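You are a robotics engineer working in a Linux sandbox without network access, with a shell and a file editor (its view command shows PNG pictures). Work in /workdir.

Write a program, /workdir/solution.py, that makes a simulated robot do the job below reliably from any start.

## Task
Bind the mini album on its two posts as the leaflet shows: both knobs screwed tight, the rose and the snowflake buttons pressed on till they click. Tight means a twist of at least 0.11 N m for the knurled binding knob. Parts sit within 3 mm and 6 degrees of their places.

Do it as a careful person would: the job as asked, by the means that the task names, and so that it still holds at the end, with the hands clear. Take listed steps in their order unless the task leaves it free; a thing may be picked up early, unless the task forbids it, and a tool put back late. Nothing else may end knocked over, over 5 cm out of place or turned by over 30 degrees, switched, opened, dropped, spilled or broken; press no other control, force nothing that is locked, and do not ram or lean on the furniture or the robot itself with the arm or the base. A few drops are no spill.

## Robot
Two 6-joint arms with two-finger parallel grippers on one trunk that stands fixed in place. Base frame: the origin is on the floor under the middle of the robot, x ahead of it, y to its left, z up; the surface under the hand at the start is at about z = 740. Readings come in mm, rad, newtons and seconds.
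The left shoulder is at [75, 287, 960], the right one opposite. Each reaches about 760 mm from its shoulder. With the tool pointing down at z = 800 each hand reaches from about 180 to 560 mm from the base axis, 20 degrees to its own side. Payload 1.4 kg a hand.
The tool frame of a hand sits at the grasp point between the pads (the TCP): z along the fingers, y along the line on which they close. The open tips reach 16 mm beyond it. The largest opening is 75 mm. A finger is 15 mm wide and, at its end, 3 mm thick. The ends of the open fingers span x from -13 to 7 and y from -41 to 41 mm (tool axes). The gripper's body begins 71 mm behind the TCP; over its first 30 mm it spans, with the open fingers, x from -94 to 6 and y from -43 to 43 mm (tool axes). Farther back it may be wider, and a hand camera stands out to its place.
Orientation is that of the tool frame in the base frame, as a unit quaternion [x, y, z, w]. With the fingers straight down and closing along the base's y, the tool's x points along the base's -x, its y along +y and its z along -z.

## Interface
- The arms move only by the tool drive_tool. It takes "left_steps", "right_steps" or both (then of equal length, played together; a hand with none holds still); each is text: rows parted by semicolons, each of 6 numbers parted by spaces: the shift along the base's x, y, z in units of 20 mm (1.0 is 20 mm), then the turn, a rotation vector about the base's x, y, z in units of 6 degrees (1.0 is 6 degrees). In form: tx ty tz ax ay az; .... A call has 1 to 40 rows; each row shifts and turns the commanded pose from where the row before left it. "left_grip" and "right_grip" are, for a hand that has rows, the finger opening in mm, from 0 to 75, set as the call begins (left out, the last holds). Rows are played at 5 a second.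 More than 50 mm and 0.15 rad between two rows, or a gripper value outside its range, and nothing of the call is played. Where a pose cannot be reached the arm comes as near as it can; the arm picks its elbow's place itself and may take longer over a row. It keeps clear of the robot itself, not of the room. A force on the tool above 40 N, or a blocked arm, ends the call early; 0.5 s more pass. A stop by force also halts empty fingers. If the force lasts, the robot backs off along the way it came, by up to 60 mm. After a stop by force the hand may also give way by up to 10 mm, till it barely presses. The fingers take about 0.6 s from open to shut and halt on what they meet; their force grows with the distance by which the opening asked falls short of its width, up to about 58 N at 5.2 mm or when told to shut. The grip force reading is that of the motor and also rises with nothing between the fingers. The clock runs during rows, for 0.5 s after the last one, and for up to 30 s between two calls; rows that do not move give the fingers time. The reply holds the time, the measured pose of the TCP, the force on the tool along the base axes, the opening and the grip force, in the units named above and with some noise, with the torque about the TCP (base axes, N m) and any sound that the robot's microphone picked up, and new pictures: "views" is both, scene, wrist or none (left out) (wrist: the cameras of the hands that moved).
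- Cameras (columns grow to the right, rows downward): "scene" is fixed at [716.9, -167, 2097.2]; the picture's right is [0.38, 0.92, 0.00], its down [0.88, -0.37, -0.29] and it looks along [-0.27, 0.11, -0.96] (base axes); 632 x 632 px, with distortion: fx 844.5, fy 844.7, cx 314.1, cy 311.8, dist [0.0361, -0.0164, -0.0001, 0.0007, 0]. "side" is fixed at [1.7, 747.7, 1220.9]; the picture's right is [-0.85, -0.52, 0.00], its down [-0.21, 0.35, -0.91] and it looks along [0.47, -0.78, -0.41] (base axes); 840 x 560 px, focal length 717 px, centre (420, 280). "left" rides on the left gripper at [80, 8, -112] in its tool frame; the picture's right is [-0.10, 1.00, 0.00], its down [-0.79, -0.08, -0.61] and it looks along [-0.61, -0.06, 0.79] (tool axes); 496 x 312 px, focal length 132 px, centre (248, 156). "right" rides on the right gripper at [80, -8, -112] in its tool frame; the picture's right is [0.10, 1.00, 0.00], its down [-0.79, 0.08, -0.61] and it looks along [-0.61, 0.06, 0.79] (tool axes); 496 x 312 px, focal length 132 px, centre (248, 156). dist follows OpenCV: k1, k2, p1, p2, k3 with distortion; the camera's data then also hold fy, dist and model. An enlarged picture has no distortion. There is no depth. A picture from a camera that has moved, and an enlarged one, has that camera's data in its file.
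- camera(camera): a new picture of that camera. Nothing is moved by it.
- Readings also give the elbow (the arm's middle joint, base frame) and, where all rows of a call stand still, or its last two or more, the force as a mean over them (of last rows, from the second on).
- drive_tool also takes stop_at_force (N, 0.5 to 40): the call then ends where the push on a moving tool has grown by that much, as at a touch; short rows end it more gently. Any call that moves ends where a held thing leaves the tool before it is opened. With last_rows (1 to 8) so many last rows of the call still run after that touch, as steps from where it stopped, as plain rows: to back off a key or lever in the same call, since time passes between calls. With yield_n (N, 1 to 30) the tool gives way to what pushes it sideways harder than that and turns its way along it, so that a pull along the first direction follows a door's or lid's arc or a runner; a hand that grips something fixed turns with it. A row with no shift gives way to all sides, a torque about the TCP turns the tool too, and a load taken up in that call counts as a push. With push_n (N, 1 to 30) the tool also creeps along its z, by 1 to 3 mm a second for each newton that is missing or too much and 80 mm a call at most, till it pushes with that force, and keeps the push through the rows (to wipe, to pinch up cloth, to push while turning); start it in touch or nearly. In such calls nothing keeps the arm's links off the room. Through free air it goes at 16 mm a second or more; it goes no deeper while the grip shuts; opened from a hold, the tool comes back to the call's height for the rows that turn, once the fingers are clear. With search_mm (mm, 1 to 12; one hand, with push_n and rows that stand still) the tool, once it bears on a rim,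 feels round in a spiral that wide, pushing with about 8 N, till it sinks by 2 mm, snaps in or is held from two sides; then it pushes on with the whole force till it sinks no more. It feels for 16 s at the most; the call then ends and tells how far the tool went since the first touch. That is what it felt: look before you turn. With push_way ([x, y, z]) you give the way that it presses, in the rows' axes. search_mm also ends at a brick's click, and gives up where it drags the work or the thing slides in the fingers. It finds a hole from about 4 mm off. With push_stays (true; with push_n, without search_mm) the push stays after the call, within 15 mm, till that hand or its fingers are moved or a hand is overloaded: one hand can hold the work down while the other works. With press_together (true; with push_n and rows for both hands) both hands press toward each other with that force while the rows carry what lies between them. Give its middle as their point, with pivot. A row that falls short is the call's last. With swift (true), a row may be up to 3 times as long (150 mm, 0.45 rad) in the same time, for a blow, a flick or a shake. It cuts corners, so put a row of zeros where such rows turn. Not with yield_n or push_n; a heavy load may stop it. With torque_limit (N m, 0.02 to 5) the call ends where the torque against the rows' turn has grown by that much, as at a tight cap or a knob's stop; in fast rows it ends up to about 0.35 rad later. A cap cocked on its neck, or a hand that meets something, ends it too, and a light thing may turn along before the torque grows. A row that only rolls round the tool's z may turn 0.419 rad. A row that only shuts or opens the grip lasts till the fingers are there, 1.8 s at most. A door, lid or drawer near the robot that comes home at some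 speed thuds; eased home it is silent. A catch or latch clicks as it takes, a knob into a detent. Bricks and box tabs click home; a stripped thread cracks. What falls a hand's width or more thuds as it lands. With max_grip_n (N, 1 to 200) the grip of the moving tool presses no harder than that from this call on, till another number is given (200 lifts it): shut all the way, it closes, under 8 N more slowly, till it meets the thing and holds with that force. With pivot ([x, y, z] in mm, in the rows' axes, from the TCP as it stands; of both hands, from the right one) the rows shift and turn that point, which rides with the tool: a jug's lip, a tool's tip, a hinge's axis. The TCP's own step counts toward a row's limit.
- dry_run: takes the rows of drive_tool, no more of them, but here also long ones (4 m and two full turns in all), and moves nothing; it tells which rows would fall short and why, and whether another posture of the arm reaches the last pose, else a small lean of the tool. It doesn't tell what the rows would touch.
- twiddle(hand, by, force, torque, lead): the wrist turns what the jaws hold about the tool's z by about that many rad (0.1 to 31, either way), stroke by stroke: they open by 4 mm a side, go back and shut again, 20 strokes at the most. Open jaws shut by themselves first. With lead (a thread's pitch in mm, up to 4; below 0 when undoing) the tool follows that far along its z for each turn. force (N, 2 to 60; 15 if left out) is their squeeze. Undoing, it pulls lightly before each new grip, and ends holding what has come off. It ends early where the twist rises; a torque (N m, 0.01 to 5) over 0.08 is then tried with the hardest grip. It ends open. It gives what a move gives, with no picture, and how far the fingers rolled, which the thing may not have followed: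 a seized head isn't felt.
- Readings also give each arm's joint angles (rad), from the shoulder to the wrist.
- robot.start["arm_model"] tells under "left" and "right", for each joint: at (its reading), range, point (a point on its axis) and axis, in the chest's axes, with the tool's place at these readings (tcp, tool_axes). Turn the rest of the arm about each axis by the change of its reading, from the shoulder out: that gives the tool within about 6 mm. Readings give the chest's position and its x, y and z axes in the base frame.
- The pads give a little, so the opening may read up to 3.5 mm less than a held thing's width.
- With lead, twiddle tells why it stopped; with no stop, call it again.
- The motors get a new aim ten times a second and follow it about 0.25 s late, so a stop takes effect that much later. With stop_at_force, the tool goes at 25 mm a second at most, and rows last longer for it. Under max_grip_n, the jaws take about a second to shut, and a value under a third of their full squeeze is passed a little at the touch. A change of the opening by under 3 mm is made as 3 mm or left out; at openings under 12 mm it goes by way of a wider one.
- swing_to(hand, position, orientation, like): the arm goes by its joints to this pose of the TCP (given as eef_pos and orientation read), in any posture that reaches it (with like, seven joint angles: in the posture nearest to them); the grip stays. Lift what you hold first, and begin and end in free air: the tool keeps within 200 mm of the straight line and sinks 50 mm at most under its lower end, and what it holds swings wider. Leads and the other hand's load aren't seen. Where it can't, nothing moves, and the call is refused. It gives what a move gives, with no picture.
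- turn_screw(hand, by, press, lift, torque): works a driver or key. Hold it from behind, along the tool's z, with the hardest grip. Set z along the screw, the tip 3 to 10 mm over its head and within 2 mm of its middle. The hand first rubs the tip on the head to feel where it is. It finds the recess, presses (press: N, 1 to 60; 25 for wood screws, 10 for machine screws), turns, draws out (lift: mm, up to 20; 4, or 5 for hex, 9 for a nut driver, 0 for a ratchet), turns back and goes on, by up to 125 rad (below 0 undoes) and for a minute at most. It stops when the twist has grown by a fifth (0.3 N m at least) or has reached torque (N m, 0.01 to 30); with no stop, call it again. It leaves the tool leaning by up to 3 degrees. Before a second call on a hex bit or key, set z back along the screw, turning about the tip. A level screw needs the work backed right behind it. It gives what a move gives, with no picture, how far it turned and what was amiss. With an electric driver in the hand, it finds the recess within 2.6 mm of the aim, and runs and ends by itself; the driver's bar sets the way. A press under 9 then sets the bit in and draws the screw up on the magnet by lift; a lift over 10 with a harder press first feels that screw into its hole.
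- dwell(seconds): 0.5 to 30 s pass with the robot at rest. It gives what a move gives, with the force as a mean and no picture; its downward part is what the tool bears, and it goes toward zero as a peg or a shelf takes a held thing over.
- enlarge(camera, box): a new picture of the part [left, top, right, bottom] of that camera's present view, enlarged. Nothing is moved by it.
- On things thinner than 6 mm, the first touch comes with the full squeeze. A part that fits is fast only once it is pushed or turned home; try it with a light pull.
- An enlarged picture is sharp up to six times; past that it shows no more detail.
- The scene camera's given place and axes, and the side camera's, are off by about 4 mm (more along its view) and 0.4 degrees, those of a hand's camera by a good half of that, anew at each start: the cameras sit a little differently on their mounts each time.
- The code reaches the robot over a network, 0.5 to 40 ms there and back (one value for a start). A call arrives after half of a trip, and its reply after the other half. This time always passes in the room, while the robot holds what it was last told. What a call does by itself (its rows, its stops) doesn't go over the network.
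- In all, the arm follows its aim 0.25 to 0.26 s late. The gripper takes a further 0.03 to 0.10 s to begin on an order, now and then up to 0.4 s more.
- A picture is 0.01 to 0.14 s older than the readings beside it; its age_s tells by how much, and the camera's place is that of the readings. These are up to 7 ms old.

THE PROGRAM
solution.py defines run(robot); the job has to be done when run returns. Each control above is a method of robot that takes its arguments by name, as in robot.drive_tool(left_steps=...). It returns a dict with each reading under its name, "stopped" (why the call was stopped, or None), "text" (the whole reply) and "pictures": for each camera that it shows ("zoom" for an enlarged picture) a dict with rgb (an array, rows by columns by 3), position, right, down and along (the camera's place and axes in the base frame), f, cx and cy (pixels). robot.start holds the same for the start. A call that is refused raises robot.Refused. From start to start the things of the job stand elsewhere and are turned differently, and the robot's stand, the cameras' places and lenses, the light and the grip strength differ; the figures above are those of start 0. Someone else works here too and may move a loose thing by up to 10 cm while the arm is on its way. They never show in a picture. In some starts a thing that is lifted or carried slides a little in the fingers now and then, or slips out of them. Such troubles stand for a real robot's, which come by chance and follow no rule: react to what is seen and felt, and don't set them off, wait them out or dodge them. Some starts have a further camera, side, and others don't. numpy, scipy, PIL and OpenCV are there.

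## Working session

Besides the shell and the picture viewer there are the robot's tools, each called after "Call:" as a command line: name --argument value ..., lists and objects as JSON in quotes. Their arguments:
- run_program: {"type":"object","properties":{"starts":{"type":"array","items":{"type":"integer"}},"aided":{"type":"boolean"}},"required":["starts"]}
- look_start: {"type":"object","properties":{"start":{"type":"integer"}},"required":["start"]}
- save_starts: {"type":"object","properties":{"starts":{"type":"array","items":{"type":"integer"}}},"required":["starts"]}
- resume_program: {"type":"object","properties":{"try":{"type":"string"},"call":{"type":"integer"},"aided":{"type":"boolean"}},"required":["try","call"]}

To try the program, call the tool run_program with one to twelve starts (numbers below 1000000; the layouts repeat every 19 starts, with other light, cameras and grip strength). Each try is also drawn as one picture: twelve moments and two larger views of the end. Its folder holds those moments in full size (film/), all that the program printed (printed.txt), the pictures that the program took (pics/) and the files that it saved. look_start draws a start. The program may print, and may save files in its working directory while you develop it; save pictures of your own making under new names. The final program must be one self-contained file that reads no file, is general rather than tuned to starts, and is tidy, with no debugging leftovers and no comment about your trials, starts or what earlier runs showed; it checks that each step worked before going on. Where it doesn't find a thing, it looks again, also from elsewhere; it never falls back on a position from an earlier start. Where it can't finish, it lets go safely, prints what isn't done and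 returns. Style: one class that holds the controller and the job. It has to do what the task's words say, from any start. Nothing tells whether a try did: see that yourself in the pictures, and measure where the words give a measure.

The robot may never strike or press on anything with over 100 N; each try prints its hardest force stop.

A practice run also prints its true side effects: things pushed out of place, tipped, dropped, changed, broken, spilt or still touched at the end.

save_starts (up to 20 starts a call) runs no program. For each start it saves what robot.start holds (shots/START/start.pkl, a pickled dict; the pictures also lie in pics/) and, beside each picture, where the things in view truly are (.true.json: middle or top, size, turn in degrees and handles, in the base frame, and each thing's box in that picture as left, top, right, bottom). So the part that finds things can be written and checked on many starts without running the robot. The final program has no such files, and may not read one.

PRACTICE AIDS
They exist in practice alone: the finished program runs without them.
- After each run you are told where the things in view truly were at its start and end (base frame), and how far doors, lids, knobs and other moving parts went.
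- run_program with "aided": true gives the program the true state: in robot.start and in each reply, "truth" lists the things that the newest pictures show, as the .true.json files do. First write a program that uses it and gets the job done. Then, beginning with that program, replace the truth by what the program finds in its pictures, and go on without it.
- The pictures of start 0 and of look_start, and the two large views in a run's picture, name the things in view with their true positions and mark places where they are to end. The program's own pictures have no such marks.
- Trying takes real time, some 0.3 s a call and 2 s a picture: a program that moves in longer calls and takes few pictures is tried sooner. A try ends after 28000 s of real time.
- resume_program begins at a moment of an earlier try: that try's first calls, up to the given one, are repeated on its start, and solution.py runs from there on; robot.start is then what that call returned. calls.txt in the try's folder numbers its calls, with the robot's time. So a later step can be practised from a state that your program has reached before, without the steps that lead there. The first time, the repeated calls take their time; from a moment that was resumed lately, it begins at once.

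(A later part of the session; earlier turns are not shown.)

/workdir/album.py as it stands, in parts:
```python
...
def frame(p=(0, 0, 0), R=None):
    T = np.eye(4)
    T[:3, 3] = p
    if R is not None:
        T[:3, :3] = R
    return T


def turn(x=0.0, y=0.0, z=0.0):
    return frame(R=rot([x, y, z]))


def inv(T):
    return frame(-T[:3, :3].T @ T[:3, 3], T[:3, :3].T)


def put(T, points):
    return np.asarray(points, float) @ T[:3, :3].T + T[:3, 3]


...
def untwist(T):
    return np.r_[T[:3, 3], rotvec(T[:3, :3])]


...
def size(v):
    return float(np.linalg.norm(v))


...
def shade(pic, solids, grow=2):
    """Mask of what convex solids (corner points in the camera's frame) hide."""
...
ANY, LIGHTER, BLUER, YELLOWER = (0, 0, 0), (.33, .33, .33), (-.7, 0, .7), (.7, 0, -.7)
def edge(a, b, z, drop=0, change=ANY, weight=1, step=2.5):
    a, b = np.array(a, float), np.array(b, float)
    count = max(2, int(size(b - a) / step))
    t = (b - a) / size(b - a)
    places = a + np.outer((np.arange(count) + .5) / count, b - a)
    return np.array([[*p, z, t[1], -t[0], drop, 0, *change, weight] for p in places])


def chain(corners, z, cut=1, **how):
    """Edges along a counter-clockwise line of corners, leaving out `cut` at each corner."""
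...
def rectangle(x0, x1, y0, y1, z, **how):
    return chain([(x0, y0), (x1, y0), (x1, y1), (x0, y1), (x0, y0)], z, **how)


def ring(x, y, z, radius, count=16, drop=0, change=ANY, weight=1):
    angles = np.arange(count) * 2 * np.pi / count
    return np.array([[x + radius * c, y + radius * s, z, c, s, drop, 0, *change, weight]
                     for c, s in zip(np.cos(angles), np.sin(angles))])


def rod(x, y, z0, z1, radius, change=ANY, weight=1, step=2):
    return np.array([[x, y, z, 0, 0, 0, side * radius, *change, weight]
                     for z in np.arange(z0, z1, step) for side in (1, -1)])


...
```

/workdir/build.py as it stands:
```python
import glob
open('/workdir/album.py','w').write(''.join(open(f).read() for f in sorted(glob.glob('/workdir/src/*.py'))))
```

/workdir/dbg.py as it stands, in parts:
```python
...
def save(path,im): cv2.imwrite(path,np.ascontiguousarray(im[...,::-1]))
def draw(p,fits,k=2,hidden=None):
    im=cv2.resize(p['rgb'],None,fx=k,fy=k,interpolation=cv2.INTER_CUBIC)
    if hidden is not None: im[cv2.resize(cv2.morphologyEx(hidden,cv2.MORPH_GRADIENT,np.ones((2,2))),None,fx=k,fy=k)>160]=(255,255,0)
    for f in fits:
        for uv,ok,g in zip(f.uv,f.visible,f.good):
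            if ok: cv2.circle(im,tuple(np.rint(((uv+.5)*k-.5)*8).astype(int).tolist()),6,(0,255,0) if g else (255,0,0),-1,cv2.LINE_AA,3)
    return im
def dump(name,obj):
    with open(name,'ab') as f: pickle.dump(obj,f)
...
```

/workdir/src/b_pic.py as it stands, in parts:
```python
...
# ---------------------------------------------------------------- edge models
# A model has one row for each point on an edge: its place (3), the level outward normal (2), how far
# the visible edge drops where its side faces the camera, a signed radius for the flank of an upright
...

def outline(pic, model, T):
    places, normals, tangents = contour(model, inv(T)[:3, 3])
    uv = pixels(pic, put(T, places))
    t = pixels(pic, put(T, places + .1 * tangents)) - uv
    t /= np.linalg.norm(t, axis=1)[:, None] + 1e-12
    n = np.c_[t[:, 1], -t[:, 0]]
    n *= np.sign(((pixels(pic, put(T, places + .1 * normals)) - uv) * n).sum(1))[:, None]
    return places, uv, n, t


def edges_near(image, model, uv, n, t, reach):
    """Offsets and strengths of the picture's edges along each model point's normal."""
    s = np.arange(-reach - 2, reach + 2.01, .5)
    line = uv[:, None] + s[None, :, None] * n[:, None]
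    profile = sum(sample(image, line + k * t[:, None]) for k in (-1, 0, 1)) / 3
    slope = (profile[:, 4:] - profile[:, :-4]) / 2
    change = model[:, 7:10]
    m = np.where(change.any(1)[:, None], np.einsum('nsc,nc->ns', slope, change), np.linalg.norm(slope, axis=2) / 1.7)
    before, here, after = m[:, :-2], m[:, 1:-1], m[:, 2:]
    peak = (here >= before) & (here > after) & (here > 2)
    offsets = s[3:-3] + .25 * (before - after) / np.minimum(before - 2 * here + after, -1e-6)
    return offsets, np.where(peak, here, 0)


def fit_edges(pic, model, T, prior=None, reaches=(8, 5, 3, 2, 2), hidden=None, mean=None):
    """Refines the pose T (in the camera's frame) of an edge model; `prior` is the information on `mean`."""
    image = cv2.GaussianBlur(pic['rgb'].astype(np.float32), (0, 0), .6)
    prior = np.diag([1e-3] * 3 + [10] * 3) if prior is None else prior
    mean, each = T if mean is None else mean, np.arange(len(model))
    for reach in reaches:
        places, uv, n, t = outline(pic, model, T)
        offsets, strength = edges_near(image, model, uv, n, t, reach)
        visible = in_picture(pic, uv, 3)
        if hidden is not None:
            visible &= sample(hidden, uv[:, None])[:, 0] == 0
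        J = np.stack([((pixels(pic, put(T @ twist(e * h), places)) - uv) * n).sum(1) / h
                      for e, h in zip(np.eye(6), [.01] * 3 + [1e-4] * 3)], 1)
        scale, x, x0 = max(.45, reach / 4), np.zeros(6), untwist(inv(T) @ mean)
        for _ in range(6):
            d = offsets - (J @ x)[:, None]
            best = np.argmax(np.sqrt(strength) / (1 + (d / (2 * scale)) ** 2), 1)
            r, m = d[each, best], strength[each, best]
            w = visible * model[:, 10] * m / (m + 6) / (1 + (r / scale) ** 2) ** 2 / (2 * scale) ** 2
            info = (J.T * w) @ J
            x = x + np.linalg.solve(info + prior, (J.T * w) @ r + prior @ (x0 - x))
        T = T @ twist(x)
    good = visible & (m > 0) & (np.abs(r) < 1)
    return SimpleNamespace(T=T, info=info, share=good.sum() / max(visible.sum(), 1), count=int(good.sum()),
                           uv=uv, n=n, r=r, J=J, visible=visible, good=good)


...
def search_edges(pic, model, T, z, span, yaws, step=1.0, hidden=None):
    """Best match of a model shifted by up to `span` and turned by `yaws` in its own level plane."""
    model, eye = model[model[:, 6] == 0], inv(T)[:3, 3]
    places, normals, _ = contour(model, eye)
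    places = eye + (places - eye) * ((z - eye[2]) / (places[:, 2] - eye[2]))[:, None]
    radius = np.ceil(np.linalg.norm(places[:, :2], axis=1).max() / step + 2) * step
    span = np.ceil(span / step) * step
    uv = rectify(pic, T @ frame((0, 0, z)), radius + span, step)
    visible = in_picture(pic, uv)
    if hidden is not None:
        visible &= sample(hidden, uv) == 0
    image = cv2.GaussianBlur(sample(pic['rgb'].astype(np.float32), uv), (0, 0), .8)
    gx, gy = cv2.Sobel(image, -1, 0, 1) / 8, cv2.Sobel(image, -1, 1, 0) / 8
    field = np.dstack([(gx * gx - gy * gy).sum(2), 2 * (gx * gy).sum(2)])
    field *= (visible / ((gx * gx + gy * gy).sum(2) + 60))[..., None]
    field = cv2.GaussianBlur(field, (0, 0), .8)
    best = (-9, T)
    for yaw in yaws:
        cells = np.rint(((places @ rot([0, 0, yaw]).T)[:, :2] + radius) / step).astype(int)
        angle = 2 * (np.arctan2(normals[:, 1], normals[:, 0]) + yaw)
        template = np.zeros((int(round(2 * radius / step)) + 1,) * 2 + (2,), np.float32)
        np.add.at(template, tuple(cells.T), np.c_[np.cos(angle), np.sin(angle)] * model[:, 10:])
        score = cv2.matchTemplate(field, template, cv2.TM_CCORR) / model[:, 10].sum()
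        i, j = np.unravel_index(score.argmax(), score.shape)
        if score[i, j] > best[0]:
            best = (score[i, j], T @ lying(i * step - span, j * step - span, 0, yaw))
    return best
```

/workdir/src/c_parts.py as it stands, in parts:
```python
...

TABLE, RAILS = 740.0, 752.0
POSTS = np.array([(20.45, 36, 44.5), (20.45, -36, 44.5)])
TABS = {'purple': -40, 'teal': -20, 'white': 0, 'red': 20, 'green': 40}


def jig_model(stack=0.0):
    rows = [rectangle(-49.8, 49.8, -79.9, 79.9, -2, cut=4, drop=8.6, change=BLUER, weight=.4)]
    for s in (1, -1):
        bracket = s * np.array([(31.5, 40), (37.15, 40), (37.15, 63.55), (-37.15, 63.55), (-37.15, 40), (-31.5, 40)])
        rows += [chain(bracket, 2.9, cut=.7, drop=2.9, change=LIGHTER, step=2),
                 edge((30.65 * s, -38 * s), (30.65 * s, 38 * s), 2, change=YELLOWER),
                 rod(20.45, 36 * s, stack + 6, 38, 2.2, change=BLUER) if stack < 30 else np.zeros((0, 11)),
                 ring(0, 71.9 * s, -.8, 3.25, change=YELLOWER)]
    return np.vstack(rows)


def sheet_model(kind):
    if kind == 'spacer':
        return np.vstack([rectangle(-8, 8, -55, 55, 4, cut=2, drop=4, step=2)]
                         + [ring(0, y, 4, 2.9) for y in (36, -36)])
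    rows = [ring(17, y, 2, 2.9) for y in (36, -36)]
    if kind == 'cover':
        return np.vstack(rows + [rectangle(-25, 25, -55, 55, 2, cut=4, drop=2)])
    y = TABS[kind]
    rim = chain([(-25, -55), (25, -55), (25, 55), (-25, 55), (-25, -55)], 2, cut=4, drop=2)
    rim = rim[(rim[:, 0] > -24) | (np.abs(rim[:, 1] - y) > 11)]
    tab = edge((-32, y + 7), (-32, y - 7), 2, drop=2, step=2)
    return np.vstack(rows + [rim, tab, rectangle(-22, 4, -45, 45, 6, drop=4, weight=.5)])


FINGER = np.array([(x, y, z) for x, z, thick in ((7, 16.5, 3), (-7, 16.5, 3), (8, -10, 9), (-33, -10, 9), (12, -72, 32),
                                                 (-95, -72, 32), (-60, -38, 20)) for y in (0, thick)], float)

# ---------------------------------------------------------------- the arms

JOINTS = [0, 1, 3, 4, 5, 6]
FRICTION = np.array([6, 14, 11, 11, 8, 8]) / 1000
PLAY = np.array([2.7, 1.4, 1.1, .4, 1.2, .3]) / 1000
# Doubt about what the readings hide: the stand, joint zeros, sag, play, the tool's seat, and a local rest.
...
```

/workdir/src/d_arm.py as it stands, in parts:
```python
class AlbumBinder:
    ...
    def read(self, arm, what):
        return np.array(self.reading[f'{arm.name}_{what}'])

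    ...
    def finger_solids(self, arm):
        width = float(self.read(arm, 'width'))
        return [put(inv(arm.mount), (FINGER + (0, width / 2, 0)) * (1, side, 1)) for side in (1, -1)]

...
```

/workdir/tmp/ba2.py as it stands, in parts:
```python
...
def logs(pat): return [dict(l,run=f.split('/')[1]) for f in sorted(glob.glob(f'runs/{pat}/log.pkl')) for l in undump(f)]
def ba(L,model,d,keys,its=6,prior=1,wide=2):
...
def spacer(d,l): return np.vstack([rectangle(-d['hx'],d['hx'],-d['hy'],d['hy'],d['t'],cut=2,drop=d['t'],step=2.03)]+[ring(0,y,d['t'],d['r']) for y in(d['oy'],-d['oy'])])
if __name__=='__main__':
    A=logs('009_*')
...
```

View /workdir/tmp/a.png

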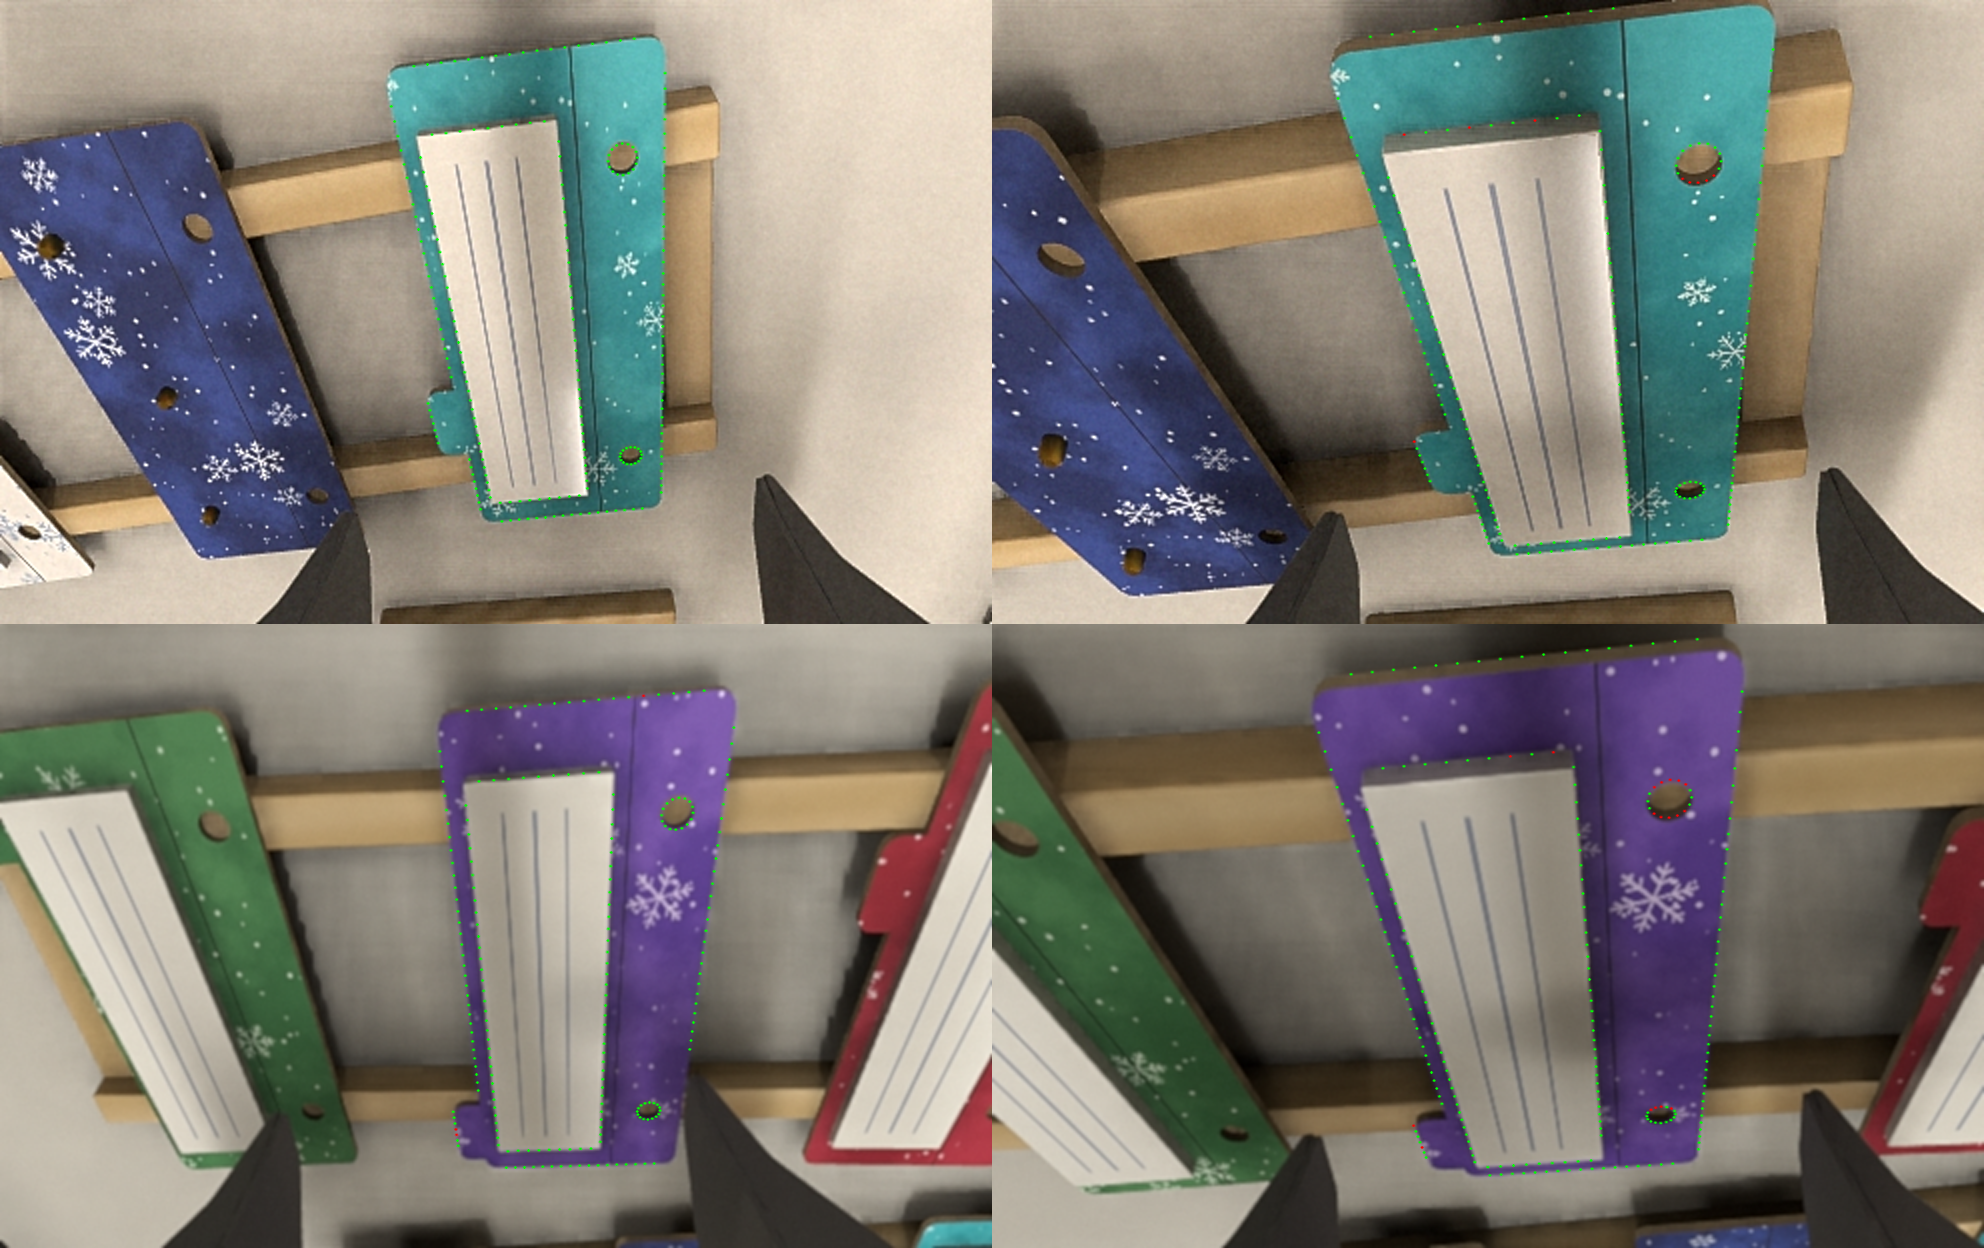

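```bash
cd /workdir && cat > tmp/ba3.py <<'E'
import sys; sys.path.insert(0,'.'); sys.path.insert(0,'tmp')
from ba2 import *
A=logs('009_*')
def jig(d,l):
    rows=[rectangle(-d['bx'],d['bx'],-d['by'],d['by'],d['tz'],cut=4,drop=d['bz']+d['tz'],change=BLUER,weight=.4)]
    for s in(1,-1):
        br=s*np.array([(31.5,d['ay']),(d['ox'],d['ay']),(d['ox'],d['oy']),(-d['ox'],d['oy']),(-d['ox'],d['ay']),(-31.5,d['ay'])])
        rows+=[chain(br,d['oz'],cut=.7,drop=d['oz'],change=LIGHTER,step=2),edge((d['cx']*s,-38*s),(d['cx']*s,38*s),d['cz'],change=YELLOWER),
          rod(d['px'],d['py']*s,6,36,d['pr'],change=BLUER),ring(0,d['sy']*s,d['sz'],d['sr'],change=YELLOWER)]
    return np.vstack(rows)
if __name__=='__main__':
    J=[l for l in A if l['tag']=='jig' and l['fits'][0].count>300]
    for l in J: l['T']=l['fits'][0].T
    d=dict(bx=49.8,by=79.9,tz=-2,bz=10.6,ay=40,ox=37.15,oy=63.55,oz=2.9,cx=30.65,cz=2,px=20.45,py=36,pr=2.2,sy=71.9,sz=-.8,sr=3.25)
    d=ba(J,jig,d,[k for k in d if k!='oy'],wide=0,its=5)
    F=[l for l in A if l['tag']=='finger']; S=[l for l in A if l['tag']=='side']
    save('tmp/a.png',np.vstack([np.hstack([F[i]['pic']['rgb'] for i in k]) for k in((0,1,2,3),(4,5,6,7))]+[np.hstack([S[i]['pic']['rgb'][100:480,170:666] for i in(0,2,4,6)])]))
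E
python tmp/ba3.py
```

```text
{'bx': 49.65, 'by': 79.55, 'tz': -1.45, 'bz': 11.6, 'ay': 39.98, 'ox': 37.05, 'oz': 2.81, 'cx': 30.43, 'cz': 2.18, 'px': 20.85, 'py': 35.76, 'pr': 2.14, 'sy': 71.93, 'sz': -0.37, 'sr': 3.12} share 0.905
```

View /workdir/tmp/a.png

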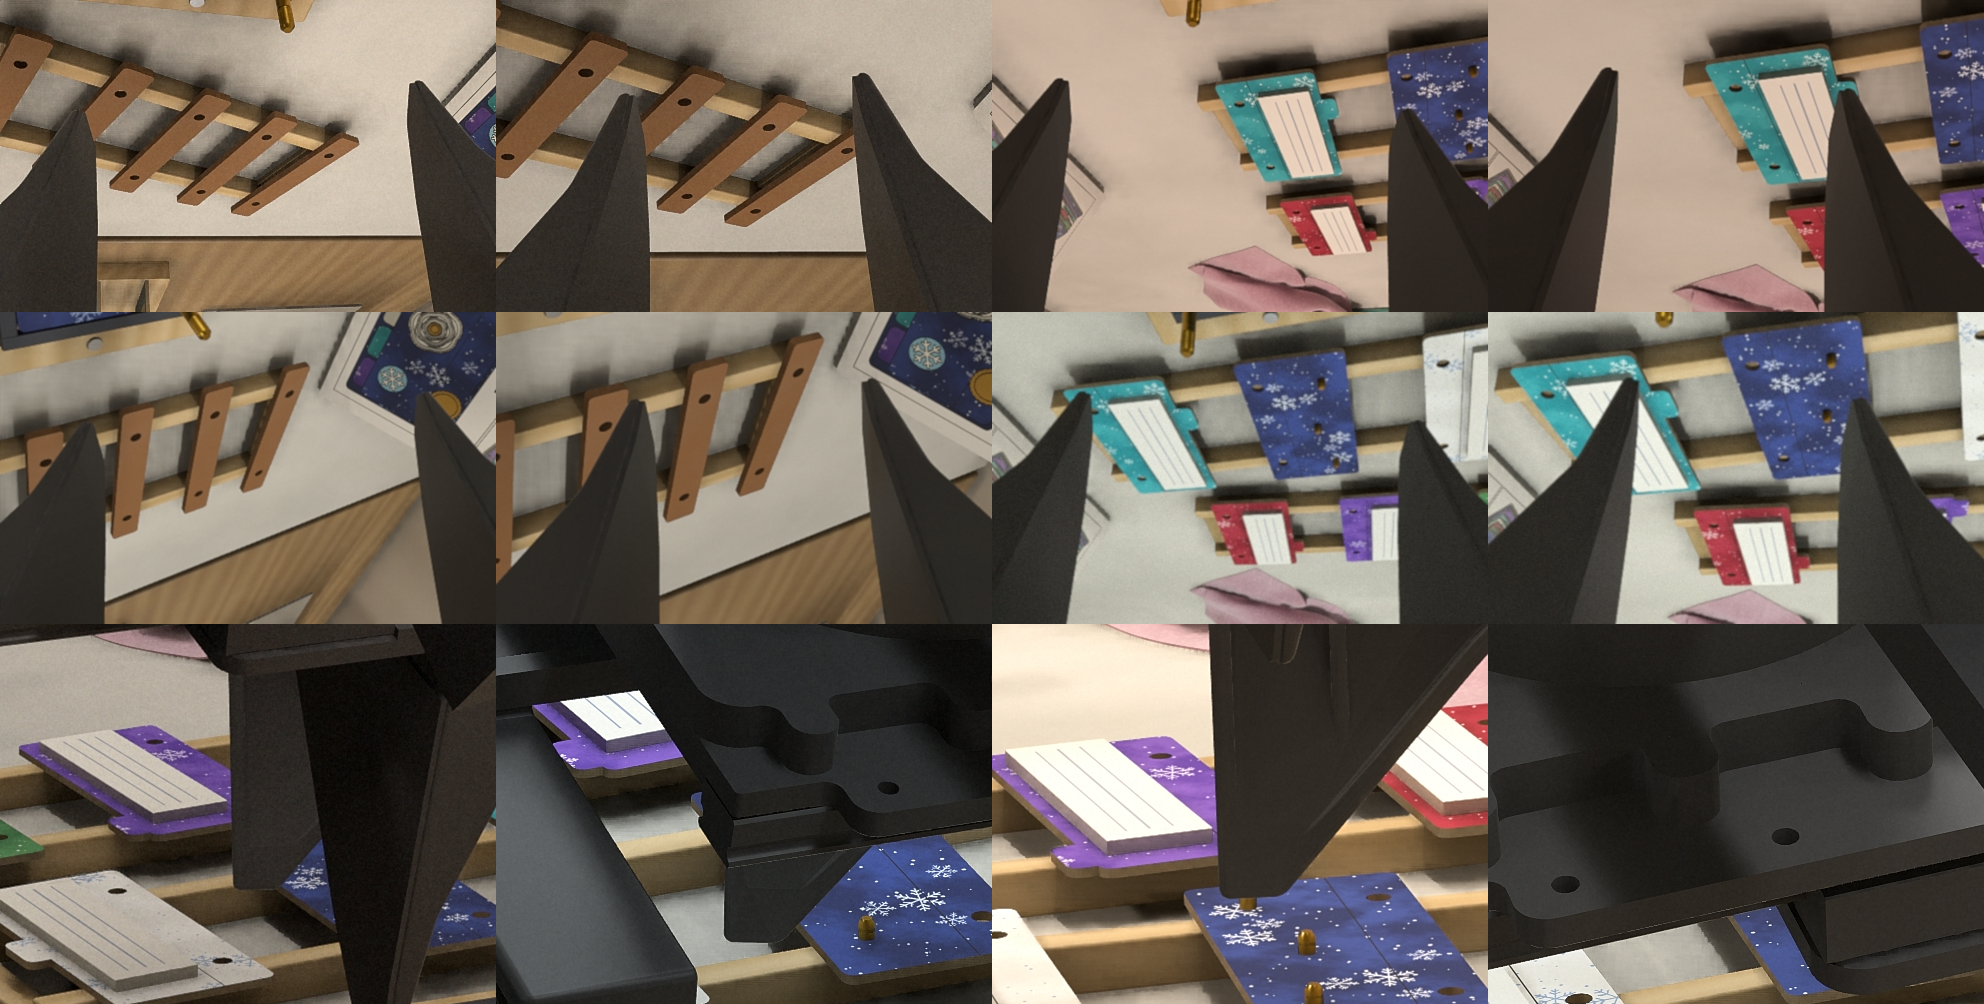

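```bash
cd /workdir && python - <<'E'
s=open('src/b_pic.py').read()
a=s.index("# A model has one row"); b=s.index("def outline(")
s=s[:a]+'''# A model has one row for each point on an edge: its place (3), its tangent (3; the outside is to the right),
# how far the outline drops where the side faces the camera, a signed radius for the flank of an upright
# rod, the change of colour outwards (3; zeros stand for any change) and a weight.

ANY, LIGHTER, DARKER = (0, 0, 0), (.33, .33, .33), (-.33, -.33, -.33)
BLUER, YELLOWER = (-.7, 0, .7), (.7, 0, -.7)


def edge(a, b, drop=0, change=ANY, weight=1, step=2.5):
    a, b = np.array(a, float), np.array(b, float)
    count = max(2, int(size(b - a) / step))
    places = a + np.outer((np.arange(count) + .5) / count, b - a)
    return np.array([[*p, *(b - a) / size(b - a), drop, 0, *change, weight] for p in places])


def chain(corners, z, cut=1, **how):
    """Edges along a counter-clockwise line of corners, leaving out `cut` at each corner."""
    corners = np.array([(x, y, z) for x, y in corners], float)
    cuts = [cut * (b - a) / size(b - a) for a, b in zip(corners, corners[1:])]
    return np.vstack([edge(a + c, b - c, **how) for a, b, c in zip(corners, corners[1:], cuts)])


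def rectangle(x0, x1, y0, y1, z, **how):
    return chain([(x0, y0), (x1, y0), (x1, y1), (x0, y1), (x0, y0)], z, **how)


def ring(x, y, z, radius, count=16, drop=0, change=ANY, weight=1):
    angles = np.arange(count) * 2 * np.pi / count
    return np.array([[x + radius * c, y + radius * s, z, -s, c, 0, drop, 0, *change, weight]
                     for c, s in zip(np.cos(angles), np.sin(angles))])


def rod(x, y, z0, z1, radius, change=ANY, weight=1, step=2):
    return np.array([[x, y, z, 0, 0, 1, 0, side * radius, *change, weight]
                     for z in np.arange(z0, z1, step) for side in (1, -1)]).reshape(-1, 12)


def contour(model, eye):
    """Places, outward normals and tangents of a model's edges as seen from `eye`."""
    places, tangents, flank = model[:, :3].copy(), model[:, 3:6], model[:, 7] != 0
    sight = eye - places
    normals = np.where(flank[:, None], np.cross(tangents, sight) * model[:, 7:8], np.cross(tangents, (0, 0, 1)))
    normals /= np.linalg.norm(normals, axis=1)[:, None]
    places[:, 2] -= model[:, 6] * ((sight * normals).sum(1) > 0)
    return places + normals * np.abs(model[:, 7:8]), normals, tangents


'''+s[b:]
s=s.replace("change = model[:, 7:10]","change = model[:, 8:11]").replace("visible * model[:, 10]","visible * model[:, 11]").replace("model[model[:, 6] == 0]","model[model[:, 7] == 0]").replace("* model[:, 10:])","* model[:, 11:])").replace("/ model[:, 10].sum()","/ model[:, 11].sum()")
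open('src/b_pic.py','w').write(s)
s=open('src/c_parts.py').read()
a=s.index("TABLE, RAILS"); b=s.index("FINGER = ")
s=s[:a]+'''TABLE, RAILS = 740.0, 752.0
POSTS = np.array([(20.5, 36, 45), (20.5, -36, 45)])
TABS = {'purple': -40, 'teal': -20, 'white': 0, 'red': 20, 'green': 40}
# How the colour changes from a sheet's face to whatever lies beside it.
FACES = {'purple': (0, .7, -.7), 'teal': (.8, -.4, -.4), 'white': DARKER, 'red': (-.7, .7, 0), 'green': (.7, -.7, 0),
         'cover': YELLOWER, 'spacer': (-.8, 0, .3)}


def jig_model(stack=0.0):
    rows = [rectangle(-49.6, 49.6, -79.5, 79.5, -1.2, cut=4, drop=10.1, change=BLUER, weight=.4)]
    for s in (1, -1):
        bracket = s * np.array([(31.5, 40), (37.03, 40), (37.03, 63.53), (-37.03, 63.53), (-37.03, 40), (-31.5, 40)])
        rows += [chain(bracket, 3, cut=.7, drop=3, change=LIGHTER, step=2),
                 edge((30.45 * s, -38 * s, 2.5), (30.45 * s, 38 * s, 2.5), change=YELLOWER),
                 rod(20.5, 36 * s, stack + 6, 37, 2.2, change=BLUER, weight=.4),
                 ring(0, 71.9 * s, -.1, 3.1, change=YELLOWER)]
    return np.vstack(rows)


def sheet_model(kind):
    face = FACES[kind]
    if kind == 'spacer':
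        return np.vstack([rectangle(-8, 8, -55, 55, 4, cut=2, drop=4, step=2, weight=.6),
                          rectangle(-8, 8, -55, 55, 4, cut=2, change=face, step=2, weight=.6)]
                         + [ring(0, y, 4, 2.82, change=np.negative(face)) for y in (36, -36)])
    rim = np.vstack([rectangle(-25, 25, -55, 55, 2.5, cut=4, drop=2.5, weight=.5),
                     rectangle(-25, 25, -55, 55, 2.5, cut=4, change=face)])
    holes = [ring(17, y, 2.5, 2.85, change=np.negative(face)) for y in (36, -36)]
    if kind == 'cover':
        return np.vstack([rim, *holes])
    y = TABS[kind]
    rim = rim[(rim[:, 0] > -24) | (np.abs(rim[:, 1] - y) > 11)]
    tab = edge((-32, y + 7, 2.5), (-32, y - 7, 2.5), change=face, step=2)
    pad = rectangle(-21, 5, -44, 44, 6.5, change=ANY if kind == 'white' else DARKER, weight=.6)
    return np.vstack([rim, tab, pad, *holes])


'''+s[b:]
open('src/c_parts.py','w').write(s)
E
python build.py; sed -i 's/M\[:,10\]/M[:,11]/' tmp/ba2.py; cat > tmp/ba4.py <<'E'
import sys; sys.path.insert(0,'.'); sys.path.insert(0,'tmp')
from ba2 import *
A=logs('009_*'); F=[l for l in A if l['tag']=='finger']
def fing(d,l):
    rows=[]; h=l['width']/2+d['dw']; x0=d['x0']
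    for s in(1,-1):
        pts=np.array([(x0-d['e']-18*d['k'],h+d['yb'],-2),(x0-d['e'],h,16),(x0,h,16),(x0,h+d['t'],16),(x0,h+d['t']+20*d['m'],-4)])*(1,s,1)
        for i,(a,b) in enumerate(zip(pts,pts[1:])):
            t=(b-a)/size(b-a)*.5; a,b=a+t,b-t
            rows.append(edge(*((a,b) if s>0 else(b,a)),change=LIGHTER,step=1.03 if i!=2 else .5))
    return np.vstack(rows)
d=dict(x0=2,e=12,k=.85,yb=0,t=2,m=.2,dw=0)
for l in F:
    T=inv(l['arm'].mount); l['prior']=np.diag([1e-3]*3+[1e6]*3); M=fing(d,l)
    best=None
    for dx in(-4,0,4):
        f=fit_edges(l['pic'],M,T@frame((dx,0,0)),prior=l['prior'],reaches=(12,8,5,3,2))
        if best is None or f.count>best.count: best=f
    l['T']=best.T; l['mean']=T
d=ba(F,fing,d,['e','k','t','m','dw'],its=10,wide=3,prior=.5)
X=np.array([untwist(l['arm'].mount@l['T'])[:3] for l in F]); print(np.c_[X[0::2],X[1::2],[l['f'].share for l in F[0::2]]]); print(X.mean(0),X.std(0))
save('tmp/a.png',np.vstack([np.hstack([draw(l['pic'],[l['f']])[50:400] for l in F[i:i+2]]) for i in(0,6,10)]))
E
python tmp/ba4.py
```

```text
{'e': 12.38, 'k': 0.88, 't': 2.96, 'm': 0.18, 'dw': 4.59} share 0.455
[[-2.79 -1.67  8.21  4.09  0.07 -3.7   0.56]
 [-3.09 -1.36  9.67  6.32 -2.25 -4.86  0.95]
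 [-5.12  1.01 12.23  2.91  2.24 -5.61  0.81]
 [-5.8   2.48 14.54  1.88  0.69  1.64  0.92]
 [-8.82 -2.83 10.53 -6.59 -0.68  4.43  0.24]
 [-5.38 -1.49 16.04  1.72 -0.13 -1.92  0.88]
 [-9.29 -1.97 19.19 -0.71 -0.48  5.13  0.96]
 [-5.76 -1.04 16.79  7.33 -1.17 -6.05  0.87]
 [-4.95 -0.17 12.97  1.15 -0.33  2.    0.92]
 [-6.4   0.2  16.56  1.41 -0.73  3.45  0.93]
 [-3.58 -0.09 12.34  5.2   1.12 -4.32  0.94]
 [-7.92  4.25 14.61 -5.13  0.55  4.7   0.95]]
[-2.06 -0.16  6.61] [4.87 1.57 7.94]
```

View /workdir/tmp/a.png

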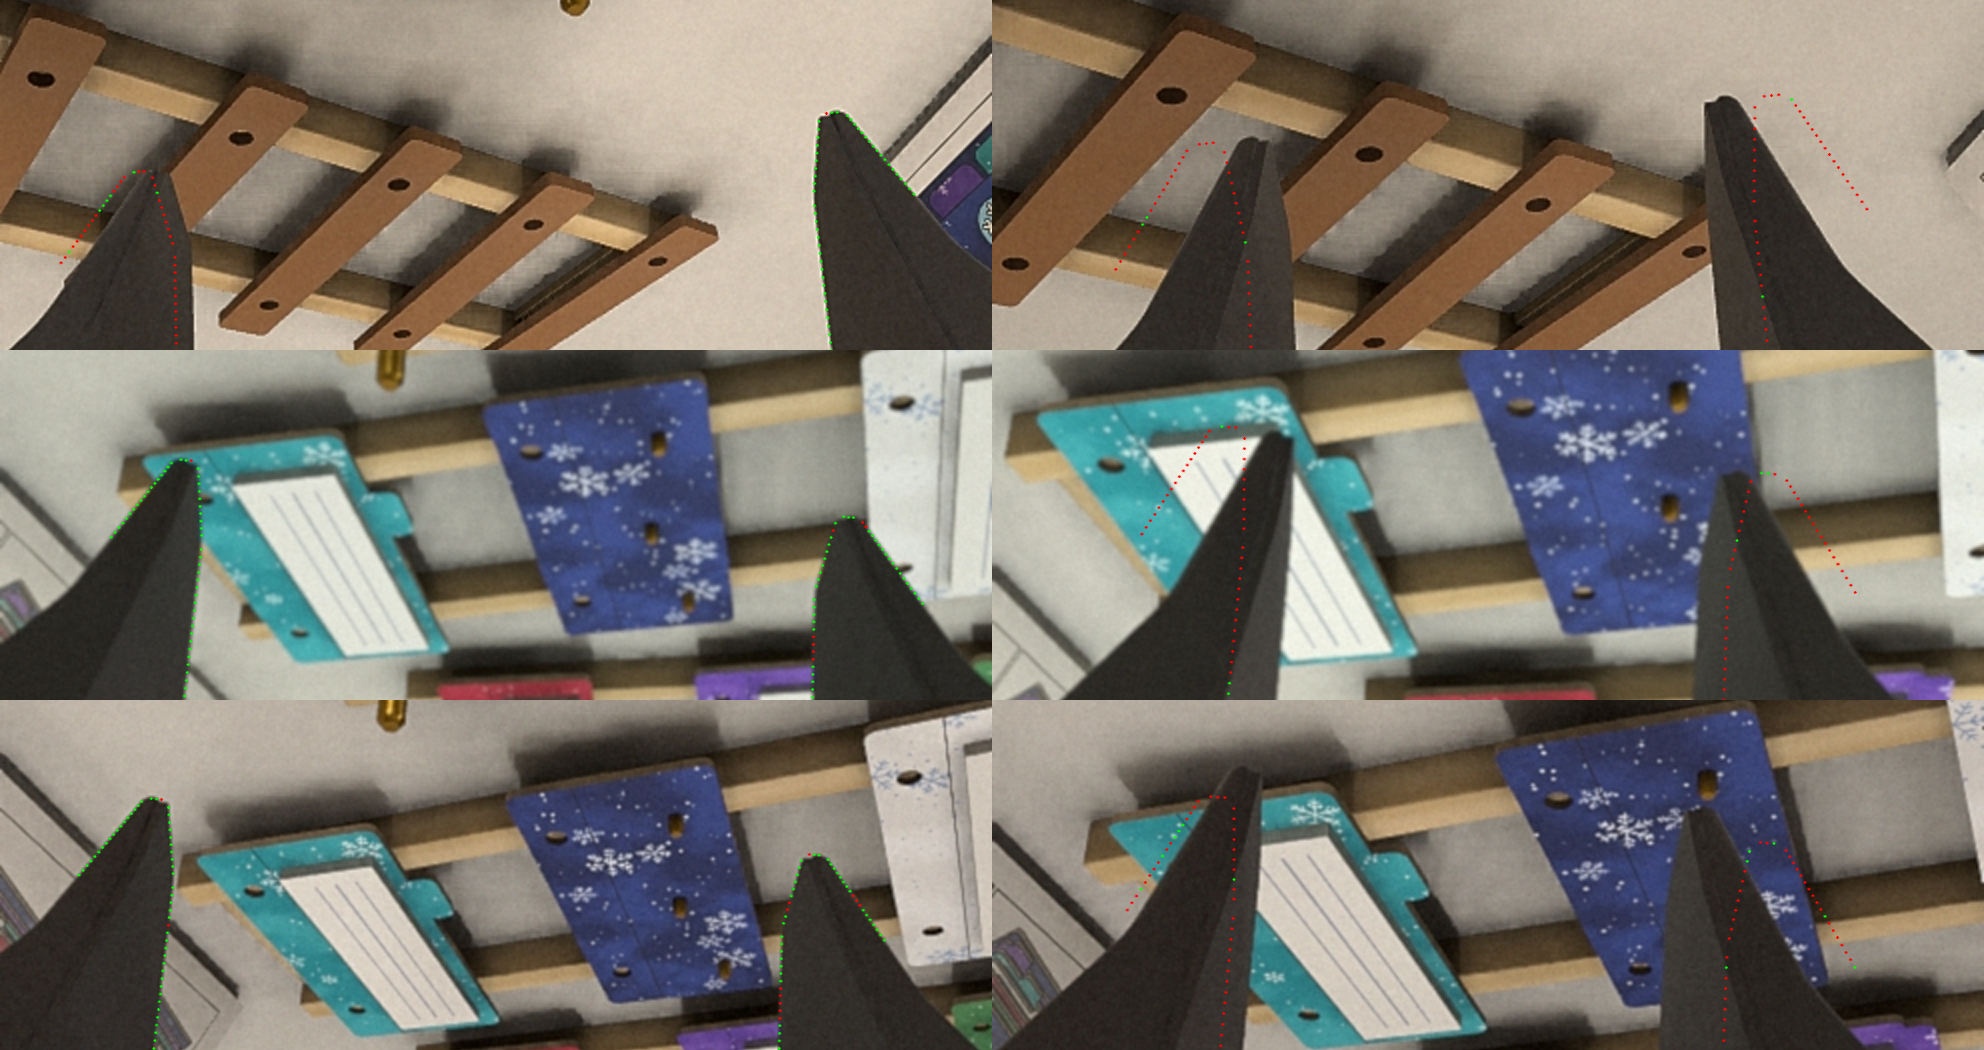

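```bash
cd /workdir && python - <<'E'
s=open('tmp/ba4.py').read()
a=s.index("d=dict(x0=2"); b=s.index("X=np.array")
s=s[:a]+'''d=dict(x0=2,e=12,k=.88,yb=0,t=2.6,m=.17,dw=0)
for rep in range(2):
  for l in F:
    T=inv(l['arm'].mount); l['prior']=np.diag([1e-3]*3+[1e6]*3); M=fing(d,l)
    l['T']=max((fit_edges(l['pic'],M,T@frame((dx,dy,0)),prior=l['prior'],reaches=(12,8,5,3,2)) for dx in(-3,2) for dy in(-2,0,2)),key=lambda f:f.count).T; l['mean']=T
  d=ba(F,fing,d,['e','k','t','m']+['dw','yb']*rep,its=6,wide=0,prior=.2)
'''+s[b:]
open('tmp/ba4.py','w').write(s)
E
python tmp/ba4.py
```

```text
{'e': 11.09, 'k': 0.87, 't': 2.68, 'm': 0.18} share 0.869
{'e': 11.11, 'k': 0.88, 't': 2.7, 'm': 0.18, 'dw': 0.16, 'yb': 0.03} share 0.885
[[ 3.13 -0.02 -1.84  2.86 -0.02 -1.26  0.86]
 [ 4.86 -2.1  -3.99  4.74 -2.03 -3.72  0.97]
 [ 2.93  1.67 -1.65  2.9   1.61 -1.4   0.81]
 [ 2.34  1.4   0.38  2.26  1.39  0.51  0.93]
 [ 3.02 -4.38 -1.96 -1.69 -3.82  7.4   0.95]
 [ 2.84 -2.15  1.74  2.55 -2.15  2.09  0.89]
 [-0.77 -1.09  4.63 -0.83 -1.1   4.84  0.95]
 [ 2.51 -1.76  2.45  2.34 -1.78  2.81  0.88]
 [ 3.13  0.58 -0.92  3.    0.55 -0.6   0.91]
 [ 1.92 -0.59  2.26  1.74 -0.6   2.65  0.94]
 [ 4.38  0.69 -1.54  4.17  0.65 -1.13  0.97]
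 [ 0.46  3.16  0.45  0.25  3.12  0.9   0.95]]
[ 2.29 -0.36  0.55] [1.68 1.92 2.7 ]
```

```bash
cd /workdir && python - <<'E'
s=open('src/c_parts.py').read()
a=s.index("FINGER = "); b=s.index("# ---------------------------------------------------------------- the arms")
s=s[:a]+'''def finger_model(width):
    """Outline of both fingertips in the tool's frame."""
    half, rows = width / 2 + .1, []
    corners = np.array([(-22.5, half, -2), (-6.7, half, 16), (4.4, half, 16), (4.4, half + 2.7, 16), (4.4, half + 6.3, -4)])
    for a, b in zip(corners, corners[1:]):
        cut = (b - a) / size(b - a) / 2
        rows += [edge(a + cut, b - cut, change=LIGHTER, step=1),
                 edge((b - cut) * (1, -1, 1), (a + cut) * (1, -1, 1), change=LIGHTER, step=1)]
    return np.vstack(rows)


# A finger in two convex pieces, from its inner face outwards.
FINGER = [np.array([(x, y, z) for z, back, front, thick in slices for x in (back, front) for y in (0, thick)])
          for slices in (((16, -6.7, 4.4, 2.7), (-8, -28, 5, 7.5)), ((-8, -28, 5, 7.5), (-72, -85, 7, 32)))]
FINGER_CORNER = np.array([4.4, 0, 16])

'''+s[b:]
open('src/c_parts.py','w').write(s)
s=open('src/d_arm.py').read()
s=s.replace("(FINGER + (0, width / 2, 0)) * (1, side, 1)) for side in (1, -1)]","(piece + (0, width / 2, 0)) * (1, side, 1)) for piece in FINGER for side in (1, -1)]")
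open('src/d_arm.py','w').write(s)
E
python build.py; cat > tmp/refit.py <<'E'
import sys; sys.path.insert(0,'.'); sys.path.insert(0,'tmp')
from ba2 import *
A=logs('009_*'); out=[]
for run in sorted({l['run'] for l in A}):
  for h in('left','right'):
    L=[l for l in A if l['run']==run and l['arm'].name==h]
    l=[l for l in L if l['tag']=='finger'][0]; T=inv(l['arm'].mount)
    f=max((fit_edges(l['pic'],finger_model(l['width']),T@frame((dx,dy,0)),prior=np.diag([1e-3]*3+[1e6]*3),reaches=(12,8,5,3,2)) for dx in(-3,0,3) for dy in(-3,0,3)),key=lambda f:f.count); mount=inv(f.T)
    for l in L:
        if not l['fits'] or l['fits'][0].count<100 or (l['tag']=='jig' and l['fits'][0].count<300): continue
        M=jig_model() if l['tag']=='jig' else sheet_model(l['tag']); T=l['fits'][0].T
        hid=shade(l['pic'],[put(inv(mount),(p+(0,l['width']/2,0))*(1,s,1)) for p in FINGER for s in(1,-1)])
        f=max((fit_edges(l['pic'],M,T@turn(y=a),hidden=hid) for a in((0,) if l['tag'] in('jig','cover','spacer') else(0,-.06,-.12))),key=lambda f:f.count)
        l.update(f=f,mount=mount,hidden=hid); out.append(l)
for tag in sorted({l['tag'] for l in out}): print(tag,np.percentile([l['f'].share for l in out if l['tag']==tag],[0,50,100]),np.mean([np.sqrt(np.diag(np.linalg.inv(l['f'].info)))*([1]*3+[57]*3) for l in out if l['tag']==tag],0))
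save('tmp/a.png',np.vstack([np.hstack([draw(l['pic'],[l['f']],hidden=l['hidden']) for l in [l for l in out if l['tag']==t][i:i+2]]) for t,i in(('white',2),('spacer',8))]))
for l in out: del l['pic'],l['hidden']
pickle.dump(out,open('tmp/L9.pkl','wb'))
E
python tmp/refit.py
```

```text
cover [0.85 0.97 1.  ] [0.05 0.16 0.23 0.18 0.56 0.09]
green [0.89 0.92 0.97] [0.05 0.16 0.25 0.19 0.46 0.09]
jig [0.76 0.91 0.96] [0.12 0.22 0.37 0.2  0.32 0.11]
purple [0.48 0.91 0.97] [0.05 0.16 0.23 0.17 0.45 0.09]
red [0.52 0.91 0.96] [0.05 0.16 0.23 0.18 0.43 0.08]
spacer [0.63 0.69 0.79] [0.24 0.67 0.85 0.5  3.56 0.12]
teal [0.89 0.94 0.97] [0.06 0.15 0.22 0.17 0.4  0.09]
white [0.76 0.91 0.95] [0.04 0.15 0.21 0.18 0.46 0.08]
```

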